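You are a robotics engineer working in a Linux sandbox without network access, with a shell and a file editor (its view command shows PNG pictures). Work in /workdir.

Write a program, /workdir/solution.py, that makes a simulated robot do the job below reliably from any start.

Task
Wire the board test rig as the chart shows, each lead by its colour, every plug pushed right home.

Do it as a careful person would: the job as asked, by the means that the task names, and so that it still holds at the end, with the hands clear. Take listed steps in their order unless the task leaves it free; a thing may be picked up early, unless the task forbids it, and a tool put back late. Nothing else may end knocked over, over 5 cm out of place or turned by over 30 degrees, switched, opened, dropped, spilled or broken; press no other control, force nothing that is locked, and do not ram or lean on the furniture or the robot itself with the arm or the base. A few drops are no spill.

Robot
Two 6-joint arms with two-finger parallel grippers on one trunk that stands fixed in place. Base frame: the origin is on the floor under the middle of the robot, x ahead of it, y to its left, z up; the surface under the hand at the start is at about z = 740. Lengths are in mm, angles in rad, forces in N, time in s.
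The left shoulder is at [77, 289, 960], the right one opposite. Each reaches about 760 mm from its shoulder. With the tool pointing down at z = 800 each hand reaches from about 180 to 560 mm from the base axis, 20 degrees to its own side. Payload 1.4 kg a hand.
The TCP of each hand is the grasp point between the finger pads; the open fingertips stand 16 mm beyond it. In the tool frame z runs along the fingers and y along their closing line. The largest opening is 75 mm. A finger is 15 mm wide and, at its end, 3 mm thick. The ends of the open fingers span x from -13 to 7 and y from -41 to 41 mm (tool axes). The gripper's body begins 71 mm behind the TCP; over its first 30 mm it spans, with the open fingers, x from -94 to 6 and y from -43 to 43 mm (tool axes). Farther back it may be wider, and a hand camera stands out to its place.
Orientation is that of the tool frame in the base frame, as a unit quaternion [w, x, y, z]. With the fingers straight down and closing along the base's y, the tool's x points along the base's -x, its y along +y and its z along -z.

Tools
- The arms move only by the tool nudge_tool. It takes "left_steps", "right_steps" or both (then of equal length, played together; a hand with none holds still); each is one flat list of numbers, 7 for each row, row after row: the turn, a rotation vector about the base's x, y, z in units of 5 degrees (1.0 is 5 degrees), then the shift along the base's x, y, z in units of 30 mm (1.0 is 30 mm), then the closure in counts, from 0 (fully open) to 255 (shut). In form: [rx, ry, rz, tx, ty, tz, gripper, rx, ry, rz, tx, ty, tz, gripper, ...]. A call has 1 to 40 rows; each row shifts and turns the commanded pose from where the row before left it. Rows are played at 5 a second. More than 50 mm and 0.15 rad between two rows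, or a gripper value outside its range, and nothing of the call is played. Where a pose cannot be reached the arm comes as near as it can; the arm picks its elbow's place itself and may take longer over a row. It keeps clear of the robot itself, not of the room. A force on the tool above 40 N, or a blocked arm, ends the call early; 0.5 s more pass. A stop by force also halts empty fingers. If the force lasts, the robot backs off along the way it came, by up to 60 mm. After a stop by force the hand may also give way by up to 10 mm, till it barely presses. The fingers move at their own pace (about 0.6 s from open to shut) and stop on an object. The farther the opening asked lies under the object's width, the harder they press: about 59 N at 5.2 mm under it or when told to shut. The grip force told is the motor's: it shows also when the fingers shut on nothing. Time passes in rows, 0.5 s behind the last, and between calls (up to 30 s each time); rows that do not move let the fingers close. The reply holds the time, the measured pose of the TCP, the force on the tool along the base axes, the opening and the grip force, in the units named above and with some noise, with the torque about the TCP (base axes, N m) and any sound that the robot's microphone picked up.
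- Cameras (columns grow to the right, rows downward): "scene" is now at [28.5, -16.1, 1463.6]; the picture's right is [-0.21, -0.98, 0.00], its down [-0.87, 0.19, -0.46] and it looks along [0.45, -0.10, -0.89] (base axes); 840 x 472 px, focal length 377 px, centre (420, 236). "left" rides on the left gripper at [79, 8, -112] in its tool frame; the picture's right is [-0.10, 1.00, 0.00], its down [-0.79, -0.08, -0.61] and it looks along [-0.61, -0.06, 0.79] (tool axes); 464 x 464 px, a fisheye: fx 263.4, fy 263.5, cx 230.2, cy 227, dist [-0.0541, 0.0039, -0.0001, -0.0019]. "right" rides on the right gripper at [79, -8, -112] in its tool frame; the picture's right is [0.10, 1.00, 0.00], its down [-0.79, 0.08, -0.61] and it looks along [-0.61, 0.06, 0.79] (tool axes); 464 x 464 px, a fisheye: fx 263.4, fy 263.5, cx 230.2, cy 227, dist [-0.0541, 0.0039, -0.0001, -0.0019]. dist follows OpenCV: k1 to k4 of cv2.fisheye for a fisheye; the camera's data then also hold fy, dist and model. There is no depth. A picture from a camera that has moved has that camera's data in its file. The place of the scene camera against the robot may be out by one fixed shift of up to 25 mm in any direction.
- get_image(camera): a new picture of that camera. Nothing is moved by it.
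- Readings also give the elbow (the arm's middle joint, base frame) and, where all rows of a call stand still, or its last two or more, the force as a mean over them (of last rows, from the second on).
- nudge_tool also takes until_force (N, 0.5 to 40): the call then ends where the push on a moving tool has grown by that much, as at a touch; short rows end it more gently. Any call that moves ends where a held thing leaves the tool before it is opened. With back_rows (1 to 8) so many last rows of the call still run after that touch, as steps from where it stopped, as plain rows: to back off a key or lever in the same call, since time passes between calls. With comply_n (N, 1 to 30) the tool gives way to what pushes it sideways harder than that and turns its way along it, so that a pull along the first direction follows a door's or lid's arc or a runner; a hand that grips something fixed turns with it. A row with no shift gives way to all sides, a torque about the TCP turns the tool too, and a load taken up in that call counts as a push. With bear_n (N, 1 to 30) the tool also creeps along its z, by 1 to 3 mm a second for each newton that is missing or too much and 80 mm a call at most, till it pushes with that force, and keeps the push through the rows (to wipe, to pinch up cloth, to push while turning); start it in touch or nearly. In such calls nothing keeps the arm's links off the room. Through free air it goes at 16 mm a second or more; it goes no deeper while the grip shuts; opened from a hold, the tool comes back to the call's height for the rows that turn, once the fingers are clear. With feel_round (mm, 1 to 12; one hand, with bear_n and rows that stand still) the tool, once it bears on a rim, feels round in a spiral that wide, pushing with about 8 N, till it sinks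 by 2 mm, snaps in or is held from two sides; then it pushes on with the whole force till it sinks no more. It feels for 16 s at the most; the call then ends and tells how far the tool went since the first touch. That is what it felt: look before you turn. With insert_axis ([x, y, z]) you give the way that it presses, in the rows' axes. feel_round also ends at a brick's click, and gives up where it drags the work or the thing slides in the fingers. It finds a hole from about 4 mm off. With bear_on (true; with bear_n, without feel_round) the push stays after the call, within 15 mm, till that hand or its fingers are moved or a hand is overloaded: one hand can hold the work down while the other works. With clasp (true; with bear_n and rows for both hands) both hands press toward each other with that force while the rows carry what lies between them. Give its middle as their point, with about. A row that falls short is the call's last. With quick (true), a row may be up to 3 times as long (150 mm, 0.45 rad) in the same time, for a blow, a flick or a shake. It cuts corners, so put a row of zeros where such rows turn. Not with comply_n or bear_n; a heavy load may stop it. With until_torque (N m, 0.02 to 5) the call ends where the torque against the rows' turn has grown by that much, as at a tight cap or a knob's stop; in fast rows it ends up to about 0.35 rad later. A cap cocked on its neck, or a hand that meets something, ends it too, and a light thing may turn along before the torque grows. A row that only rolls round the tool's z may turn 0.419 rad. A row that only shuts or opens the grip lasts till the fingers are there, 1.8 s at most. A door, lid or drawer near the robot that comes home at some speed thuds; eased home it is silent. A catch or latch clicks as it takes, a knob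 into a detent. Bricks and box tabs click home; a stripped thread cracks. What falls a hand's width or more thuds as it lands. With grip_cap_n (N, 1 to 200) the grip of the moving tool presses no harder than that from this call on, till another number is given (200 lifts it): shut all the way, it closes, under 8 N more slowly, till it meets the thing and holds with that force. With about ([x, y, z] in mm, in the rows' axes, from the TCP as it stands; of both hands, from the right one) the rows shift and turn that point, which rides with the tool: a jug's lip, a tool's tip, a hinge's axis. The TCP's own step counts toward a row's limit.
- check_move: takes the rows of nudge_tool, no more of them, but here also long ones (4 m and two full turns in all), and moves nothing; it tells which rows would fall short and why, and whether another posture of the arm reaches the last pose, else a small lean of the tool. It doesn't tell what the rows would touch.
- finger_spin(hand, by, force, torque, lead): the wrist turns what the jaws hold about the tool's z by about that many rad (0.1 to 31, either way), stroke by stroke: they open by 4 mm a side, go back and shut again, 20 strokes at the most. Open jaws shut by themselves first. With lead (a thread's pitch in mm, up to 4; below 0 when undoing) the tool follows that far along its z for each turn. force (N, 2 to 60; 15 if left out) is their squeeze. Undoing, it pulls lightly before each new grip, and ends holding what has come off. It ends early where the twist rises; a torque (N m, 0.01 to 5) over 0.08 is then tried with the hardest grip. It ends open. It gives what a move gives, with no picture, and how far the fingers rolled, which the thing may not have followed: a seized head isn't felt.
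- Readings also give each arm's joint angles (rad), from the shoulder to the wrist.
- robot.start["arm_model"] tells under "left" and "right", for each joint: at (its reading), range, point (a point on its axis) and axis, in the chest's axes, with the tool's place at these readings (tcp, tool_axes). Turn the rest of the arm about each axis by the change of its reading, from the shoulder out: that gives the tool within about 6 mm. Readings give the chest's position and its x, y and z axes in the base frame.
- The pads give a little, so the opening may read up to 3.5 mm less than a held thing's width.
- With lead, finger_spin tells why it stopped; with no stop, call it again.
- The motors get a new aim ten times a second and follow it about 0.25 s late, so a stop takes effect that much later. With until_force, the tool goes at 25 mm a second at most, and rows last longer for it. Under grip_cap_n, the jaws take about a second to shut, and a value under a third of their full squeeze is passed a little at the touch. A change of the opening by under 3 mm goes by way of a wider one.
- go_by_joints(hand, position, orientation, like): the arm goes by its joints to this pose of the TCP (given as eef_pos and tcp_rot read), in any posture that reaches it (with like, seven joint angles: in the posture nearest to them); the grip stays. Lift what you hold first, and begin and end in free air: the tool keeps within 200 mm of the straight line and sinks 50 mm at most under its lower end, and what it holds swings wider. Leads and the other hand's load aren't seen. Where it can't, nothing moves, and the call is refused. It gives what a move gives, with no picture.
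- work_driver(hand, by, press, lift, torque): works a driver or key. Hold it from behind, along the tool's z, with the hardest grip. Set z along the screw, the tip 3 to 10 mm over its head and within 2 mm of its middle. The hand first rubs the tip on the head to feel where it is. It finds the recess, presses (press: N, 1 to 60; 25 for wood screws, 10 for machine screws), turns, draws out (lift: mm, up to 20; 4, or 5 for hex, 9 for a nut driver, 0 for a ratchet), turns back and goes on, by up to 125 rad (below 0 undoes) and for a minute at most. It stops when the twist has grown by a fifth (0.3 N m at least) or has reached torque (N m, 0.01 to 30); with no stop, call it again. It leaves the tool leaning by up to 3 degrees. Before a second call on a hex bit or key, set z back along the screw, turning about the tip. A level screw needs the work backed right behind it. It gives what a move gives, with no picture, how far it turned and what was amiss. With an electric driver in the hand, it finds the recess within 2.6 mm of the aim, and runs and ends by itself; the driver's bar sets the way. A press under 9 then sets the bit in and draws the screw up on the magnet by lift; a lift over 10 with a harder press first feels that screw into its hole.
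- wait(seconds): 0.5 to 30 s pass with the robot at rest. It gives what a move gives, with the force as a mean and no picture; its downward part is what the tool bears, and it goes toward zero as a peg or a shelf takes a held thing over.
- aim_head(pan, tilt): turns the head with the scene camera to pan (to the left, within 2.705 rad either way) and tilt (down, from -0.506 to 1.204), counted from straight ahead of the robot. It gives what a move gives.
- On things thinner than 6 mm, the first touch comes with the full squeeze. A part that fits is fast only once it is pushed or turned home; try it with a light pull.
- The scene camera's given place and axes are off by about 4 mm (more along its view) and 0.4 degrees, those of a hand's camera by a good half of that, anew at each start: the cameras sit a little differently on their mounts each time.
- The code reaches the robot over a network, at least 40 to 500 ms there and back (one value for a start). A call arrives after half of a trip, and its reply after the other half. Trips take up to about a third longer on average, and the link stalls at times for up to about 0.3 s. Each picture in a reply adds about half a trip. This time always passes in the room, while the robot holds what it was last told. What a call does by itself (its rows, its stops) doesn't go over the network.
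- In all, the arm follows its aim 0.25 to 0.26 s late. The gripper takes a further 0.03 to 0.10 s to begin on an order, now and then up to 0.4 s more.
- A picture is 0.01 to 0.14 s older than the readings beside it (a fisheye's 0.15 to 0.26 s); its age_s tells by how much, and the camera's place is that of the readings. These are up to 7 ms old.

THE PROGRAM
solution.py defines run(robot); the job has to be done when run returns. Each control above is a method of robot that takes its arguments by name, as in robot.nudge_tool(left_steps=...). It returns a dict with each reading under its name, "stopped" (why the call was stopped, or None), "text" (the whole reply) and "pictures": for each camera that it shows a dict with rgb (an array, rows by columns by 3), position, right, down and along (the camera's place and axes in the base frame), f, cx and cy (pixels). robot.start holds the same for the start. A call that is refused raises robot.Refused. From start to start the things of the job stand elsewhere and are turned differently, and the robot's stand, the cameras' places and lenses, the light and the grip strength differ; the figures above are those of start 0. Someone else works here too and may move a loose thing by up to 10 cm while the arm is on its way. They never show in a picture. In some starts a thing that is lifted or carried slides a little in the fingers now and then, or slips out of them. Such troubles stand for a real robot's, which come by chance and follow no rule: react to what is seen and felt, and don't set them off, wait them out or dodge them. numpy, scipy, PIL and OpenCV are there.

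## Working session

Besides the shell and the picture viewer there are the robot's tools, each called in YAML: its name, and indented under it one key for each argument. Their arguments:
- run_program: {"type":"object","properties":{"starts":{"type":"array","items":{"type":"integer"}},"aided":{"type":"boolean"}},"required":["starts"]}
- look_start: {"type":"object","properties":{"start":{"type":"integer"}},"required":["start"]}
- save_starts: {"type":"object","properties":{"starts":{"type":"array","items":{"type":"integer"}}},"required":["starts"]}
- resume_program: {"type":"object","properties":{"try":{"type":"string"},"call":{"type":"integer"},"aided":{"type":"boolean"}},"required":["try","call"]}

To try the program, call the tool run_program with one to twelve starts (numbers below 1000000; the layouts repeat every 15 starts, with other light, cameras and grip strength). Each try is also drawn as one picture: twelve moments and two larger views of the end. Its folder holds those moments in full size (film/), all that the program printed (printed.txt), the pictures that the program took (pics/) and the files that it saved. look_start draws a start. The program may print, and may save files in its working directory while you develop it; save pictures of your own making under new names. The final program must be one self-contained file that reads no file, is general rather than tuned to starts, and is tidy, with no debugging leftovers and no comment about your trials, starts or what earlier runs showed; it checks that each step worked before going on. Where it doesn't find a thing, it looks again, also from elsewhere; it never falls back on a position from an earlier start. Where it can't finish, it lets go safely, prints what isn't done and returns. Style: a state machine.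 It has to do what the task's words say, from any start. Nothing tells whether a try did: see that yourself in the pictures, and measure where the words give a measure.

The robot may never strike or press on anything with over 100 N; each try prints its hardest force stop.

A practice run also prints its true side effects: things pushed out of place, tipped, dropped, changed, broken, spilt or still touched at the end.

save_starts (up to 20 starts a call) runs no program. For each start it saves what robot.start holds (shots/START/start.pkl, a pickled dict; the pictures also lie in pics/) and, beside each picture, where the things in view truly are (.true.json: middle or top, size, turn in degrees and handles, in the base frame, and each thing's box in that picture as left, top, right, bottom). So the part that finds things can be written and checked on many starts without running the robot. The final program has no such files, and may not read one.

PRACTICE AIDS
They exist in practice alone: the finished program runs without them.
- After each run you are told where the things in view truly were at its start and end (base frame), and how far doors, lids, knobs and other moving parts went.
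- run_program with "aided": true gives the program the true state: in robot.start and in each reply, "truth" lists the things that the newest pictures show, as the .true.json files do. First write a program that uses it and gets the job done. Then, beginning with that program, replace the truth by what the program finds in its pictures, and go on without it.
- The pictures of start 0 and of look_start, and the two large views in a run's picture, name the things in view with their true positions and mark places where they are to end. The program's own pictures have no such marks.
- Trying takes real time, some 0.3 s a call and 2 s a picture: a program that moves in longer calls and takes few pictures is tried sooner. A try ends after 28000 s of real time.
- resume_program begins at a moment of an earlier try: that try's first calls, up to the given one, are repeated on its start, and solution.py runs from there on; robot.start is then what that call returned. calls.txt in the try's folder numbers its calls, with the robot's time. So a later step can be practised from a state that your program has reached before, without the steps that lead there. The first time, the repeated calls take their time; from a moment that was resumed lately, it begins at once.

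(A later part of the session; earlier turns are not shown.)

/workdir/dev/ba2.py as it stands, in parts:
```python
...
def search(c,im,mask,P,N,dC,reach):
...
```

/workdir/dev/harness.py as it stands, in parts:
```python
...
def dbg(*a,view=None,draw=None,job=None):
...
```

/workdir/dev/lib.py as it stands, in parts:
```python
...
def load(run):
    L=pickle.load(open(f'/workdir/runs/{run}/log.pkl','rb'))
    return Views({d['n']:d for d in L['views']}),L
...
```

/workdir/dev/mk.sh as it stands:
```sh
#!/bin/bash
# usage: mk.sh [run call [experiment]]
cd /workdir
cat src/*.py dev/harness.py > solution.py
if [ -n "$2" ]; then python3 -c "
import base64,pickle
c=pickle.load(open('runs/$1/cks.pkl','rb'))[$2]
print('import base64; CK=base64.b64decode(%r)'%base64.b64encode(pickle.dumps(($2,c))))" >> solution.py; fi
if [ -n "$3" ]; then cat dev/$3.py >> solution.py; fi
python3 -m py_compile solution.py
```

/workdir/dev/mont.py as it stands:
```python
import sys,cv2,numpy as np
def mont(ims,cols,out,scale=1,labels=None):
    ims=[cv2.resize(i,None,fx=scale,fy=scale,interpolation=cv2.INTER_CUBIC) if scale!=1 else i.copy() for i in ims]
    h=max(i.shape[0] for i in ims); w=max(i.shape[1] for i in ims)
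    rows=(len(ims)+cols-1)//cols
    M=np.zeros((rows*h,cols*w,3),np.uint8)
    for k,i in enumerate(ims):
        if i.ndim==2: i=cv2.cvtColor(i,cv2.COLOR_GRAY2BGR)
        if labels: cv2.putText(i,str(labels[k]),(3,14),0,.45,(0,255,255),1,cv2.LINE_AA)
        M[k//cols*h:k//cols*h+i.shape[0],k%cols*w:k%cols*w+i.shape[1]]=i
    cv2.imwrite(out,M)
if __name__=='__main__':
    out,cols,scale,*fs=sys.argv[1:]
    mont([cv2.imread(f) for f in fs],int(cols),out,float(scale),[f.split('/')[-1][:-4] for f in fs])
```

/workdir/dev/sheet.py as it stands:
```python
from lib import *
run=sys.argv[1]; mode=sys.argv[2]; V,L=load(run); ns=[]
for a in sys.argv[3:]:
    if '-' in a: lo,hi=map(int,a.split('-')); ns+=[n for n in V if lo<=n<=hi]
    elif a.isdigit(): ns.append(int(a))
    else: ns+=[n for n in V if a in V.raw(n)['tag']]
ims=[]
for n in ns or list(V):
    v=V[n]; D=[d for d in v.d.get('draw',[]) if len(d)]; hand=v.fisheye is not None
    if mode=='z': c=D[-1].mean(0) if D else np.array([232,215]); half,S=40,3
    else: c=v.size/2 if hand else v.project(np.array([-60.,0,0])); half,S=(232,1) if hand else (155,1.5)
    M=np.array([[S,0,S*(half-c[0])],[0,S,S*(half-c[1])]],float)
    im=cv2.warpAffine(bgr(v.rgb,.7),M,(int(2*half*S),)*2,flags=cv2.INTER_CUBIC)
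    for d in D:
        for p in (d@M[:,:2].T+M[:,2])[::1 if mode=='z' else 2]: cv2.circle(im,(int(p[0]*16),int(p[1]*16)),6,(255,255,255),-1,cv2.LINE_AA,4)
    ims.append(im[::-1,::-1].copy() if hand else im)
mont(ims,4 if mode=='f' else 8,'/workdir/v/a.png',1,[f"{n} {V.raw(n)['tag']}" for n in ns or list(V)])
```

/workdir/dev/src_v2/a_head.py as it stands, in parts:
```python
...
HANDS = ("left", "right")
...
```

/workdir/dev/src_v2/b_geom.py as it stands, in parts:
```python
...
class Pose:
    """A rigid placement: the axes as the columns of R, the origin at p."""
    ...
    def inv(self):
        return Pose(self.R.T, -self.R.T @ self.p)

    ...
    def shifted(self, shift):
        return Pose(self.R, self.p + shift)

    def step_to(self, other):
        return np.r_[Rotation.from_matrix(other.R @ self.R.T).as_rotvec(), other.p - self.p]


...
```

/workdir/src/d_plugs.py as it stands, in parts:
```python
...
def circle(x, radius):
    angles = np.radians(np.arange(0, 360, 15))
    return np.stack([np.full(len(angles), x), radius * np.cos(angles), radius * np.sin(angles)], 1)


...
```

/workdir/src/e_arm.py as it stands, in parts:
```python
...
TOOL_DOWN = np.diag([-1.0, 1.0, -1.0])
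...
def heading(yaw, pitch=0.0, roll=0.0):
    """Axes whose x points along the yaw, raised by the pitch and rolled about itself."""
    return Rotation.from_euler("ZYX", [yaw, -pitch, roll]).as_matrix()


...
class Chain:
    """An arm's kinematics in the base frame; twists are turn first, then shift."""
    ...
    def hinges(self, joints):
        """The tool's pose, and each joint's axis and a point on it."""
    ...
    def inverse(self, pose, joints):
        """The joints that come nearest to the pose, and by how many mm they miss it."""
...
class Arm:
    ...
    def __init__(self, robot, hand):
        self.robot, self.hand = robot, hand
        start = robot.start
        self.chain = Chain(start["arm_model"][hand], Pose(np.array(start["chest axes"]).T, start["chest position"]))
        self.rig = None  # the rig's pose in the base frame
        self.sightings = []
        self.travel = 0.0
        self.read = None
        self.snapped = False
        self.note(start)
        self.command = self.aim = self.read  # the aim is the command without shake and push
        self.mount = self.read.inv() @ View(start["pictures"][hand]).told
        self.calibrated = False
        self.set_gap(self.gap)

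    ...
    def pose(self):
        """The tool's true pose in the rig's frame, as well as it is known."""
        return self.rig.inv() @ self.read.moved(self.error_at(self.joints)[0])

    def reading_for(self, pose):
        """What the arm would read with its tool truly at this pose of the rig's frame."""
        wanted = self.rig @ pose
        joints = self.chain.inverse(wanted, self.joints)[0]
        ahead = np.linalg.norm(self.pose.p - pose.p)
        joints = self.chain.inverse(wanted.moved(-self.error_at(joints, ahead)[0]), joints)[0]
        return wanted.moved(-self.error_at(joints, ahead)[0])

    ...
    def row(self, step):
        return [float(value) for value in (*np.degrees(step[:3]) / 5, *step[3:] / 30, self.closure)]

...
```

```bash
cd /workdir; cat runs/016_start7/dbg.txt | cut -c1-600; cat runs/017_start7/dbg.txt | cut -c1-400
```

```text
   8     0 R {'stopped': None, 'every row is in reach': ''}
   8     0 supply 4 V 15    ok   ok   ok   ok   ok   ok   ok   ok   ok
   8     0 supply 4 V 25    ok   ok   ok   ok   ok   ok   ok   ok   ok
   8     0 supply 4 V 32    ok   ok   ok   ok   ok   ok   ok   ok   ok
   8     0 R {'stopped': None, 'every row is in reach': ''}
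   8     0 supply 4 V 36    ok   ok   ok   ok   ok   ok   ok   ok   ok
   8     0 supply 4 V 43    ok   ok   ok   ok   ok   ok   ok   ok   ok
   8     0 supply 4 V 52    44   ok   ik   ik   ik   ik   ok   ok   ok
   8     0 supply 4 V 62    ik   ik   ik   ik   ik   ik   ik   ik   ik
   8     0 meter IN 15    ok   ok   ok   ok   ok   ok   ok   ok    6
   8     0 meter IN 25    ok   ok   ok   ok   ok   ok   ok   ok   ok
   8     0 meter IN 32    23   ok   ok   ok   ok   ok   ok   ok   ok
   8     0 meter IN 36    34    6   ok   ok   ok   ok   ok   ok   ok
   8     0 meter IN 43    ik   ik   ik   ok   ok   ok   ok   ok   ok
   8     0 meter IN 52    ik   ik   ik   ik   ik   ok   ok   ok   ok
   8     0 meter IN 62    ik   ik   ik   ik   ik   ik   ok   ok   ok
   8     0 R {'stopped': None, 'every row is in reach': ''}
   8     0 cpu 0.86
  18     0 roll 0.00 [-16.43 209.25  85.29] [-11.2   24.78   9.58] [290.51 428.16 770.51] [287.2 455.7 840.6]
  18     0 every row is in reach
  18     0 56 -15    ok   ok   ok   ok   ok
  18     0 56 -25    ok   ok   ok   ok   ok
  18     0 56 -35    ok   ok   ok   ok   ok
  18     0 56 -50    ok   ok   ok   ok   ok
  18     0 30 -15    ok   ok   ok   ok   ok
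  18     0 30 -25    ok   ok   ok   ok   ok
  18     0 30 -35    ok   ok   ok   ok   ok
  18     0 30 -50    ok   ok   ok   ok   ok
  18     0 time_s: 38.5 | left_eef_pos: [253.4, 498.2, 851.0] | left_tcp_rot: [0.167, -0.147, 0.967, 0.127] | left_wrist_force: [-0.8, 0.5, 1.1] | left_wrist_torque: [0.0, 0.06, 0.06] | left_finger_gap: 10.6 | left_grip_force: 59.8 | left_joint angles: [-0.712, -0.065, 0.0, 2.45, 0.335, 1.606, -0.419] | left_elbow: [62.1, 302.1, 1223.0] | right_eef_pos: [199.3, -399.2, 999.0] | right_tcp_rot: [-0.
  18     0 cpu 0.27
```

```bash
cd /workdir; cat > dev/x3.py <<'E'
def experiment(self):
    import re
    rng=np.random.default_rng(1); out=[]
    for k in range(420):
        arm=self.arms[0] if k<340 else self.arms[1]; sg=1 if k<340 else -1
        az=sg*np.radians(rng.uniform(-85,45)); z=rng.uniform(750,880); pitch=rng.uniform(5,46); yaw=az+np.radians(rng.uniform(-75,75)); roll=rng.normal(0,12)
        R=heading(yaw,0,np.radians(roll))@heading(0,np.radians(pitch))@TOOL_DOWN
        c=arm.chain.points[0]*[1,1,0]+z*Z; d=np.array([np.cos(az),np.sin(az),0])
        goals=[arm.command,Pose(TOOL_DOWN,[380,sg*330,900]),Pose(R,c+340*d),Pose(R,c+100*d)]
        steps=[v for a,b in zip(goals,goals[1:]) for v in arm.row(a.step_to(b))]
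        r=self.robot._r.check_move(**{arm.hand+'_steps':steps})
        out.append((arm.hand,R,c,d,r['text']))
    _pk.dump(out,open('fold.pkl','wb'))
E
dev/mk.sh 018_start7 3 x3
```

```text
(no output)
```

resume_program:
  try: "018_start7"
  call: 3

```text
start 7: the program ran to its end; ended at 105 s after 420 calls; force stops 0; side effects: none; picture: runs/019_start7/film.png
truly, at the start (base frame, mm): red lead middle [275.0, 345.0, 743.0]; red plug middle [297.0, 436.0, 746.0], turned -31.0 degrees; red plug middle [345.0, 407.0, 746.0], turned -31.0 degrees; black lead middle [290.0, 204.0, 743.0]; black plug middle [328.0, 290.0, 746.0], turned -41.0 degrees; black plug middle [370.0, 253.0, 746.0], turned -41.0 degrees; blue lead middle [429.0, 136.0, 742.0]; blue plug middle [450.0, 227.0, 744.0], turned -30.0 degrees; blue plug middle [498.0, 198.0, 744.0], turned -30.0 degrees; yellow lead middle [599.0, 30.0, 743.0]; yellow plug middle [623.0, 122.0, 745.0], turned -32.0 degrees; yellow plug middle [670.0, 93.0, 745.0], turned -32.0 degrees
truly, at the end (base frame, mm): red lead middle [275.0, 345.0, 743.0]; red plug middle [297.0, 436.0, 746.0], turned -31.0 degrees; red plug middle [345.0, 407.0, 746.0], turned -31.0 degrees; black lead middle [290.0, 204.0, 743.0]; black plug middle [328.0, 290.0, 746.0], turned -41.0 degrees; black plug middle [370.0, 253.0, 746.0], turned -41.0 degrees; blue lead middle [429.0, 136.0, 742.0]; blue plug middle [450.0, 227.0, 744.0], turned -30.0 degrees; blue plug middle [498.0, 198.0, 744.0], turned -30.0 degrees; yellow lead middle [599.0, 30.0, 743.0]; yellow plug middle [623.0, 122.0, 745.0], turned -32.0 degrees; yellow plug middle [670.0, 93.0, 745.0], turned -32.0 degrees
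```

```bash
cd /workdir/dev; python3 - <<'E'
import pickle,re
from collections import Counter
D=pickle.load(open('/workdir/runs/019_start7/fold.pkl','rb'))
print(Counter(re.sub(r'[\d.]+','N',t[:170]) for *_,t in D).most_common(8))
print(D[0][-1][:600]); print(D[1][-1][:600])
E
```

```text
[("left hand would fall short: row N (row N: the arm would meet the robot's body; short by N mm and N rad; no clear posture reaches the last pose from here)", 264), ("right hand would fall short: row N (row N: the arm would meet the robot's body; short by N mm and N rad; no clear posture reaches the last pose from here)", 62), ("left hand would fall short: row N, N (row N: the arm would meet the robot's body; short by N mm and N rad; no clear posture reaches the last pose from here)", 56), ("right hand would fall short: row N, N (row N: the arm would meet the robot's body; short by N mm and N rad; no clear posture reaches the last pose from here)", 14), ("left hand would fall short: row N (row N: the arm would meet the robot's body; short by N mm and N rad; no clear posture reaches the last pose from here; it does wit", 12), ('left hand would fall short: row N (row N: joint N at its end (N is at the shoulder); short by N mm and N rad; no clear posture reaches the last pose from here)', 7), ("right hand would fall short: row N (row N: the arm would meet the robot's body; short by N mm and N rad; no clear posture reaches the last pose from here; it does wi", 4), ("left hand would fall short: row N (row N: the arm would meet the robot's body; short by N mm and N rad; no clear posture reaches the last pose from here; it does with", 1)]
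left hand would fall short: row 3 (row 3: the arm would meet the robot's body; short by 22.0 mm and 0.0 rad; no clear posture reaches the last pose from here; it does with the tool turned by [-0.384, 0.332, 0.105] rad about the base axes)
left hand would fall short: row 3 (row 3: the arm would meet the robot's body; short by 105.0 mm and 0.0 rad; no clear posture reaches the last pose from here)
```

```bash
cd /workdir/dev; cat > fold.py <<'E'
from lib import *
import re
D=pickle.load(open('/workdir/runs/019_start7/fold.pkl','rb'))
st=load('018_start7')[1]['start'] if 0 else pickle.load(open('/workdir/shots/7/start.pkl','rb'))
ch={h:Chain(st['arm_model'][h],Pose(np.array(st['chest axes']).T,st['chest position'])) for h in HANDS}
rows=[]
for h,R,c,d,t in D:
    m=re.search(r"short: row 3 \(row 3: the arm would meet the robot's body; short by ([\d.]+)",t)
    if not m: continue
    p=Pose(R,c+(100+float(m[1]))*d); x,y,_=p.p-ch[h].points[0]
    j,miss=ch[h].inverse(p,np.array([-np.arctan2(y,x),0.6,1.8,0.3,1.57,0]))
    _,ax,pts=ch[h].hinges(j)
    rows.append((h,p,j,miss,pts,c,d,float(m[1])))
pickle.dump([(h,p.R,p.p,*r) for h,p,*r in rows],open('fold.pkl','wb'))
J=np.array([r[2] for r in rows]); print(len(rows),np.percentile(J[:,2],[0,10,50,90,100]), max(r[3] for r in rows))
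import matplotlib; matplotlib.use('Agg'); import matplotlib.pyplot as plt
f,a=plt.subplots(2,3,figsize=(14,8)); a=a.ravel()
cam=np.array([r[1]([79,0,-112])-r[5]*[1,1,0] for r in rows]); rr=np.hypot(cam[:,0],cam[:,1])
a[0].scatter(J[:,3],J[:,2],c=J[:,1],s=10); a[0].set_title('wrist pitch vs elbow')
a[1].scatter(rr,cam[:,2],c=J[:,2],s=10); a[1].set_title('camera r,z')
w=np.array([r[4][3]-r[5]*[1,1,0] for r in rows]); a[2].scatter(np.hypot(w[:,0],w[:,1]),w[:,2],c=J[:,2],s=10); a[2].set_title('w1 r,z')
sg=np.array([1 if r[0]=='left' else -1 for r in rows])
a[3].scatter(cam[:,0],cam[:,1]*sg,c=cam[:,2],s=10); a[3].set_aspect(1)
a[4].scatter(J[:,5],J[:,2],c=rr,s=10); a[5].scatter(J[:,1],J[:,2],c=rr,s=10)
plt.tight_layout(); plt.savefig('/workdir/v/a.png',dpi=85)
E
python3 fold.py
```

```text
343 [1.69 2.44 2.66 2.87 3.03] 480.20362032032654Traceback (most recent call last):
  File "/workdir/dev/fold.py", line 16, in <module>
    import matplotlib; matplotlib.use('Agg'); import matplotlib.pyplot as plt
    ^^^^^^^^^^^^^^^^^
ModuleNotFoundError: No module named 'matplotlib'
```

View /workdir/v/a.png

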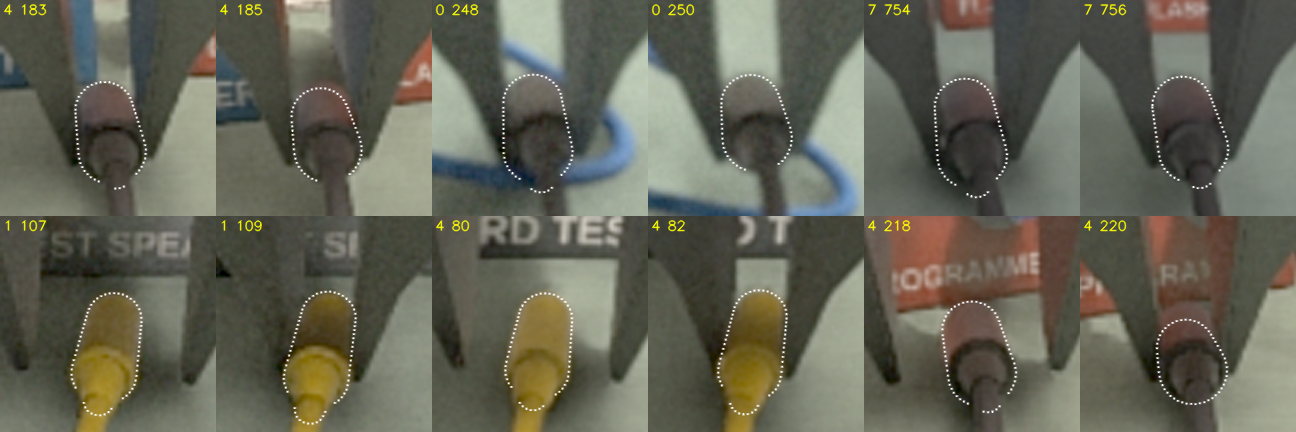

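```bash
cd /workdir/dev; cat >> lib.py <<'E'
def plot(x,y,c=None,title='',size=400):
    x,y=np.asarray(x,float),np.asarray(y,float); im=np.full((size,size,3),255,'u1')
    n=lambda v:(v-v.min())/(np.ptp(v)+1e-9)
    col=cv2.applyColorMap((255*n(np.asarray(c,float) if c is not None else x*0)).astype('u1')[:,None],cv2.COLORMAP_JET)[:,0]
    for a,b,k in zip(n(x),n(y),col): cv2.circle(im,(int(20+a*(size-40)),int(size-20-b*(size-50))),3,[int(v) for v in k],-1,cv2.LINE_AA)
    cv2.putText(im,f'{title} x[{x.min():.4g},{x.max():.4g}] y[{y.min():.4g},{y.max():.4g}]',(3,14),0,.4,(0,0,0),1,cv2.LINE_AA)
    return im
E
python3 - <<'E'
s=open('fold.py').read(); s=s[:s.index('import matplotlib')]
s=s.replace("    rows.append((h,p,j,miss","    if miss<1: rows.append((h,p,j,miss")
s+='''
cam=np.array([r[1]([79,0,-112])-r[5]*[1,1,0] for r in rows]); rr=np.hypot(cam[:,0],cam[:,1])
w=np.array([r[4][3]-r[5]*[1,1,0] for r in rows]); sg=np.array([1 if r[0]=='left' else -1 for r in rows])
mont([plot(J[:,3],J[:,2],J[:,1],'wrist,elbow'),plot(rr,cam[:,2],J[:,2],'cam r,z'),plot(np.hypot(w[:,0],w[:,1]),w[:,2],J[:,2],'w1 r,z'),plot(cam[:,0],cam[:,1]*sg,cam[:,2],'cam xy'),plot(J[:,5],J[:,2],rr,'roll,elbow'),plot(J[:,1],J[:,2],rr,'sh,elbow')],3,'/workdir/v/a.png')
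'''
open('fold.py','w').write(s)
E
python3 fold.py
```

```text
342 [1.69 2.44 2.66 2.87 3.03] 0.0032692361423634917
```

View /workdir/v/a.png

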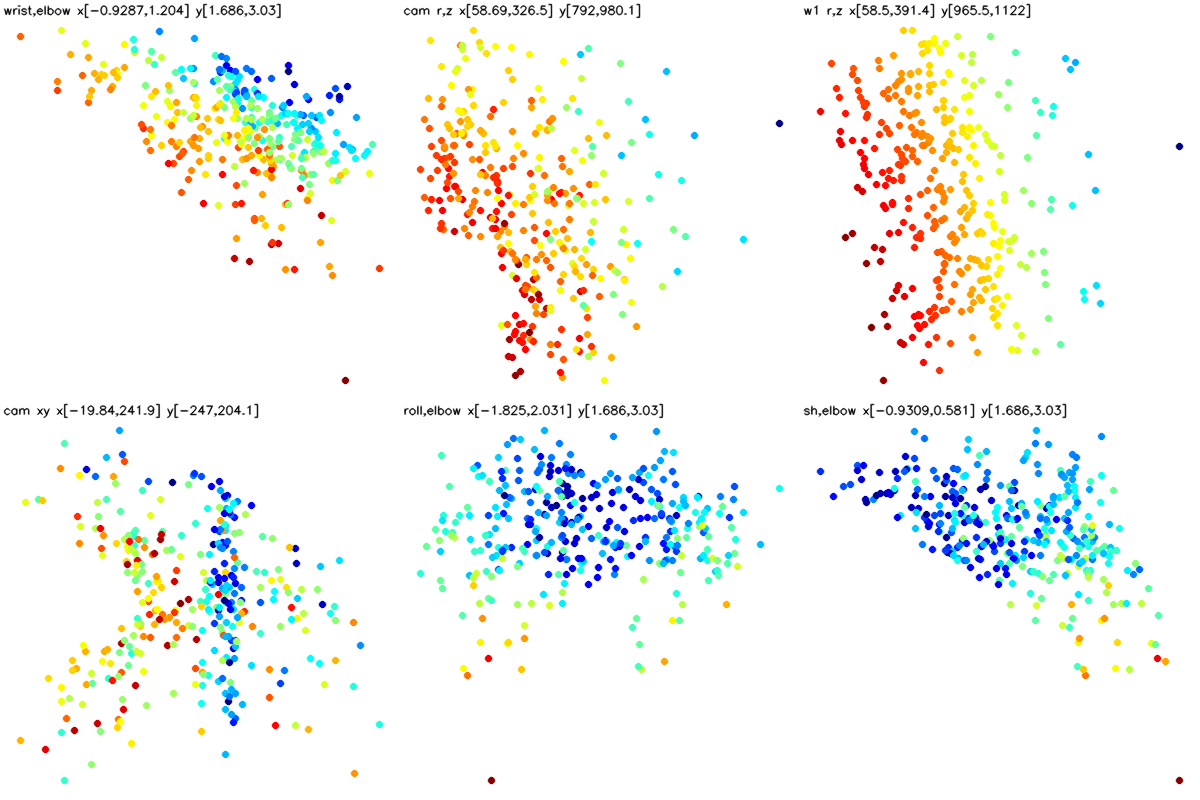

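```bash
cd /workdir; cat > dev/x4.py <<'E'
def experiment(self):
    import re
    arm=self.arm; H=self.hold.inv()
    def limit(y,z,yaw,tilt,roll):
        R=heading(*np.radians([yaw,tilt,roll]))
        poses=[arm.pose.shifted([60,0,0]),Pose(R,[50,y,z])@H,Pose(R,[-150,y,z])@H]
        goals=[arm.command,*(arm.reading_for(p) for p in poses)]
        t=self.robot._r.check_move(left_steps=[v for a,b in zip(goals,goals[1:]) for v in arm.row(a.step_to(b))])['text']
        m=re.search(r"short: row 3 \(row 3: .*?short by ([\d.]+)",t)
        return f'{-150+float(m[1]):5.0f}' if m else '   ok' if 'every' in t else '    ?'
    for z in (6,30,56):
      for yaw,tilt,roll in ((0,0,0),(14,0,0),(-30,0,0),(-60,0,0),(0,-8,0),(0,-16,0),(0,0,20),(0,0,-20),(0,0,40),(0,0,-40)):
        dbg(z,f'{yaw:3d} {tilt:3d} {roll:3d}',''.join(limit(y,z,yaw,tilt,roll) for y in (118,143,168,195,220,243)))
E
dev/mk.sh 018_start7 26 x4
```

```text
(no output)
```

resume_program:
  try: "018_start7"
  call: 26

```text
start 7: the program ran to its end; ended at 72 s after 180 calls; force stops 0; side effects: rig red lead a is still touched; picture: runs/020_start7/film.png
truly, at the start (base frame, mm): red lead middle [275.0, 345.0, 743.0]; red plug middle [297.0, 436.0, 746.0], turned -31.0 degrees; red plug middle [345.0, 407.0, 746.0], turned -31.0 degrees; black lead middle [290.0, 204.0, 743.0]; black plug middle [328.0, 290.0, 746.0], turned -41.0 degrees; black plug middle [370.0, 253.0, 746.0], turned -41.0 degrees; blue lead middle [429.0, 136.0, 742.0]; blue plug middle [450.0, 227.0, 744.0], turned -30.0 degrees; blue plug middle [498.0, 198.0, 744.0], turned -30.0 degrees; yellow lead middle [599.0, 30.0, 743.0]; yellow plug middle [623.0, 122.0, 745.0], turned -32.0 degrees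; yellow plug middle [670.0, 93.0, 745.0], turned -32.0 degrees
truly, at the end (base frame, mm): red lead middle [275.0, 333.0, 747.0]; red plug middle [287.0, 417.0, 760.0], turned -31.0 degrees; red plug middle [345.0, 406.0, 746.0], turned -31.0 degrees; black lead middle [290.0, 204.0, 743.0]; black plug middle [328.0, 290.0, 746.0], turned -41.0 degrees; black plug middle [370.0, 253.0, 746.0], turned -41.0 degrees; blue lead middle [429.0, 136.0, 742.0]; blue plug middle [450.0, 227.0, 744.0], turned -30.0 degrees; blue plug middle [498.0, 198.0, 744.0], turned -30.0 degrees; yellow lead middle [599.0, 30.0, 743.0]; yellow plug middle [623.0, 122.0, 745.0], turned -32.0 degrees; yellow plug middle [670.0, 93.0, 745.0], turned -32.0 degrees; wiring chart middle [691.0, 510.0, 873.0], turned -39.0 degrees
```

```bash
cd /workdir; cut -c12- runs/020_start7/dbg.txt
```

```text
6   0   0   0  -107  -83  -57  -31   -5   18
6  14   0   0    ok -125 -100  -73  -47  -25
6 -30   0   0   -61  -35   -9    8  -12  -36
6 -60   0   0   -67  -62  -79  -89  -91  -73
6   0  -8   0  -117  -93  -66  -39  -14   10
6   0 -16   0  -127 -102  -77  -50  -26   -1
6   0   0  20  -127 -100  -77  -50  -25   -2
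6   0   0 -20   -94  -69  -45  -16   11   31
6   0   0  40    ok -124  -98  -71  -46  -23
6   0   0 -40   -74  -45  -26  -28    2    3
30   0   0   0  -107  -83  -57  -31   -5   19
30  14   0   0    ok -123  -98  -73  -47  -23
30 -30   0   0   -61  -35   -9    9  -14  -35
30 -60   0   0   -67  -62  -79 -100  -91  -73
30   0  -8   0  -117  -93  -66  -39  -14   10
30   0 -16   0  -141 -117  -93  -67  -43  -19
30   0   0  20  -127 -102  -77  -50  -25   -2
30   0   0 -20   -91  -66  -42  -13   14   36
30   0   0  40    ok -124 -100  -71  -46  -23
30   0   0 -40   -69  -52  -23    4   31   40
56   0   0   0  -107  -83  -57  -30   -4   19
56  14   0   0    ok -123  -97  -71  -47  -23
56 -30   0   0   -61  -35   -9    9  -15  -38
56 -60   0   0   -67  -64  -83 -106  -97  -80
56   0  -8   0  -145 -120  -97  -70  -46  -22
56   0 -16   0    ok   ok   ok -139 -111  -97
56   0   0  20  -127 -102  -77  -50  -25   -2
56   0   0 -20   -91  -66  -41  -12   14   36
56   0   0  40    ok -126 -100  -73  -46  -23
56   0   0 -40   -69  -52  -23    5   32   42
cpu 1.66
```

```bash
cd /workdir; awk '$1>=231 && $1<=290' runs/018_start5/dbg.txt | grep -v "state\|TEXT" | cut -c1-130; awk '$1>=1790 && $1<=1866' runs/018_start7/dbg.txt | grep -v "TEXT\|state" | cut -c1-130; cd dev; python3 sheet.py 018_start5 f 235-250
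```

```text
 234   334 plugs black [barrel [-93.  89.] 58 0.74]
 235   334 track [-93.44  89.35   5.96] [58.95  0.93  0.06] share 0.96
 235   334 plan left meter OUT [36.  0.  0.] 17.00 True
 237   337 track [-93.47  89.42   6.3 ] [58.1   2.33  0.06] share 0.56
 241   344 track [-94.    89.81   6.51] [58.98  2.28  0.05] share 0.51
 241   344 down 1.22 -1.82 2.49 False
 243   346 track [-93.62  89.7    6.52] [59.17  2.64 -0.02] share 0.68
 250   357 track [-93.46  89.69   6.43] [58.98  2.47 -0.05] share 0.77
 250   357 down -0.41 1.23 2.22 True
 252   358 track [-93.5   89.78   6.34] [58.94  2.68 -0.05] share 0.58
 256   365 track [-93.5   90.04   6.43] [59.28  2.97 -0.11] share 0.62
 256   365 down -0.06 -1.31 2.73 False
 258   367 track [-93.22  89.88   6.33] [58.54  3.17 -0.15] share 0.74
 265   378 track [-91.79  89.18   6.35] [60.18  3.13 -0.22] share 0.96
 265   378 down -2.38 0.31 2.27 True
 271   386 plugs black [barrel [-92.  88.] 59 0.73]
 275   391 plugs black [barrel [-92.  88.] 59 0.76]
 276   391 track [-92.17  87.98   5.97] [59.92  0.56  0.01] share 0.98
 276   391 plan left meter OUT [36.  0.  0.] 17.00 True
 278   394 track [-91.91  88.01   6.61] [59.83  3.17 -0.03] share 0.79
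 285   405 track [-91.49  87.82   6.78] [59.82  2.61 -0.02] share 0.66
 285   405 down 1.04 1.10 1.58 True
 286   406 gap 10.50
 287   406 hold [-0.    0.41  0.05  0.35 -0.14 -0.  ] 1.00 wide [ 1.58  0.26 -0.26] 1.00
 289   408 hold [-0.    0.36 -0.18  0.03  0.06 -0.09] 0.96 wide [ 2.28  0.35 -0.63] 0.96
1790  1364 jump [ 4.28  2.09 -3.86]
1790  1364 plugs yellow [jack [ -25. -259.] 12 0.85] [jack [ -12. -313.] 13 0.84]
1794  1368 plugs yellow [jack [ -25. -259.] 12 0.85] [jack [ -12. -314.] 12 0.83]
1795  1368 track [ -25.21 -258.68    5.45] [13.28  0.23  0.01] share 1.00
1795  1368 plan left tester AUDIO [ 36.   0. -12.] 17.00 True
1797  1372 track [ -25.52 -258.      5.81] [13.09  0.36 -0.01] share 0.96
1801  1379 track [ -25.52 -257.97    5.67] [12.56  0.37 -0.02] share 0.95
1801  1379 down 2.26 0.46 0.97 False
1802  1380 gap 9.50
1803  1380 hold [ 0.01  0.27 -0.3  -0.95 -0.13 -0.3 ] 0.75 wide [ 0.41 -0.24 -0.66] 0.75
1805  1382 hold [ 0.    0.19 -0.   -0.    0.06 -0.06] 0.73 wide [ 0.21  0.32 -0.24] 0.73
1807  1386 hold [ 0.    0.17  0.12 -0.08  0.02 -0.23] 0.75 wide [ 0.56 -0.05 -0.34] 0.76
1817  1403 off [ 0.42 -0.94  2.8 ] 0.70
1819  1408 tip [ 6.7  -0.09  0.09] aim [0. 0.]
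1824  1416 seat tester AUDIO [ 0.66 -0.09  0.  ] share 1.00
1824  1416 ring tester AUDIO 1.17
1827  1421 plugs yellow [jack [ -17. -317.] -20 0.60]
1831  1426 plugs yellow [jack [ -16. -317.] -20 0.83]
1832  1426 track [ -16.42 -316.26    5.45] [-18.73  -0.32   0.  ] share 1.00
1832  1426 plan left speaker IN [ 43. -12.   0.] 17.00 True
1834  1430 UNREGISTERED 0.78 0.27
1834  1430 track [ -17.32 -317.      5.48] [-18.69  -1.13  -0.01] share 0.93
1836  1434 UNREGISTERED 0.40 0.20
1838  1438 UNREGISTERED 0.33 0.12
1838  1438 track [ -18.44 -317.99    6.67] [-18.92  -1.    -0.06] share 0.98
1838  1438 down 1.16 -0.80 0.47 False
1839  1440 gap 9.50
1840  1440 UNREGISTERED 0.82 0.01
1840  1440 hold [-0.   -0.15 -1.26  1.01 -0.42  0.57] 0.68 wide [-1.42 -0.11  1.4 ] 0.73
1842  1442 UNREGISTERED 0.98 0.18
1842  1442 hold [ 0.01 -0.64 -0.1   0.02 -0.09  0.17] 0.78 wide [-1.45 -0.34  0.46] 0.80
1844  1446 hold [ 0.01 -0.17  0.35 -0.03  0.12 -0.11] 0.73 wide [-0.18  0.39 -0.22] 0.71
1854  1464 off [ 1.95 -0.17  0.5 ] 0.70
1856  1469 tip [ 9.67  0.63 -1.  ] aim [0. 0.]
1861  1477 seat speaker IN [ 0.2  -0.27  0.02] share 1.00
1861  1477 ring speaker IN 0.98
1864  1482 plugs blue [usb-a [-72. -61.] 14 0.76] [usb-c [ -56. -115.] 14 0.76]
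```

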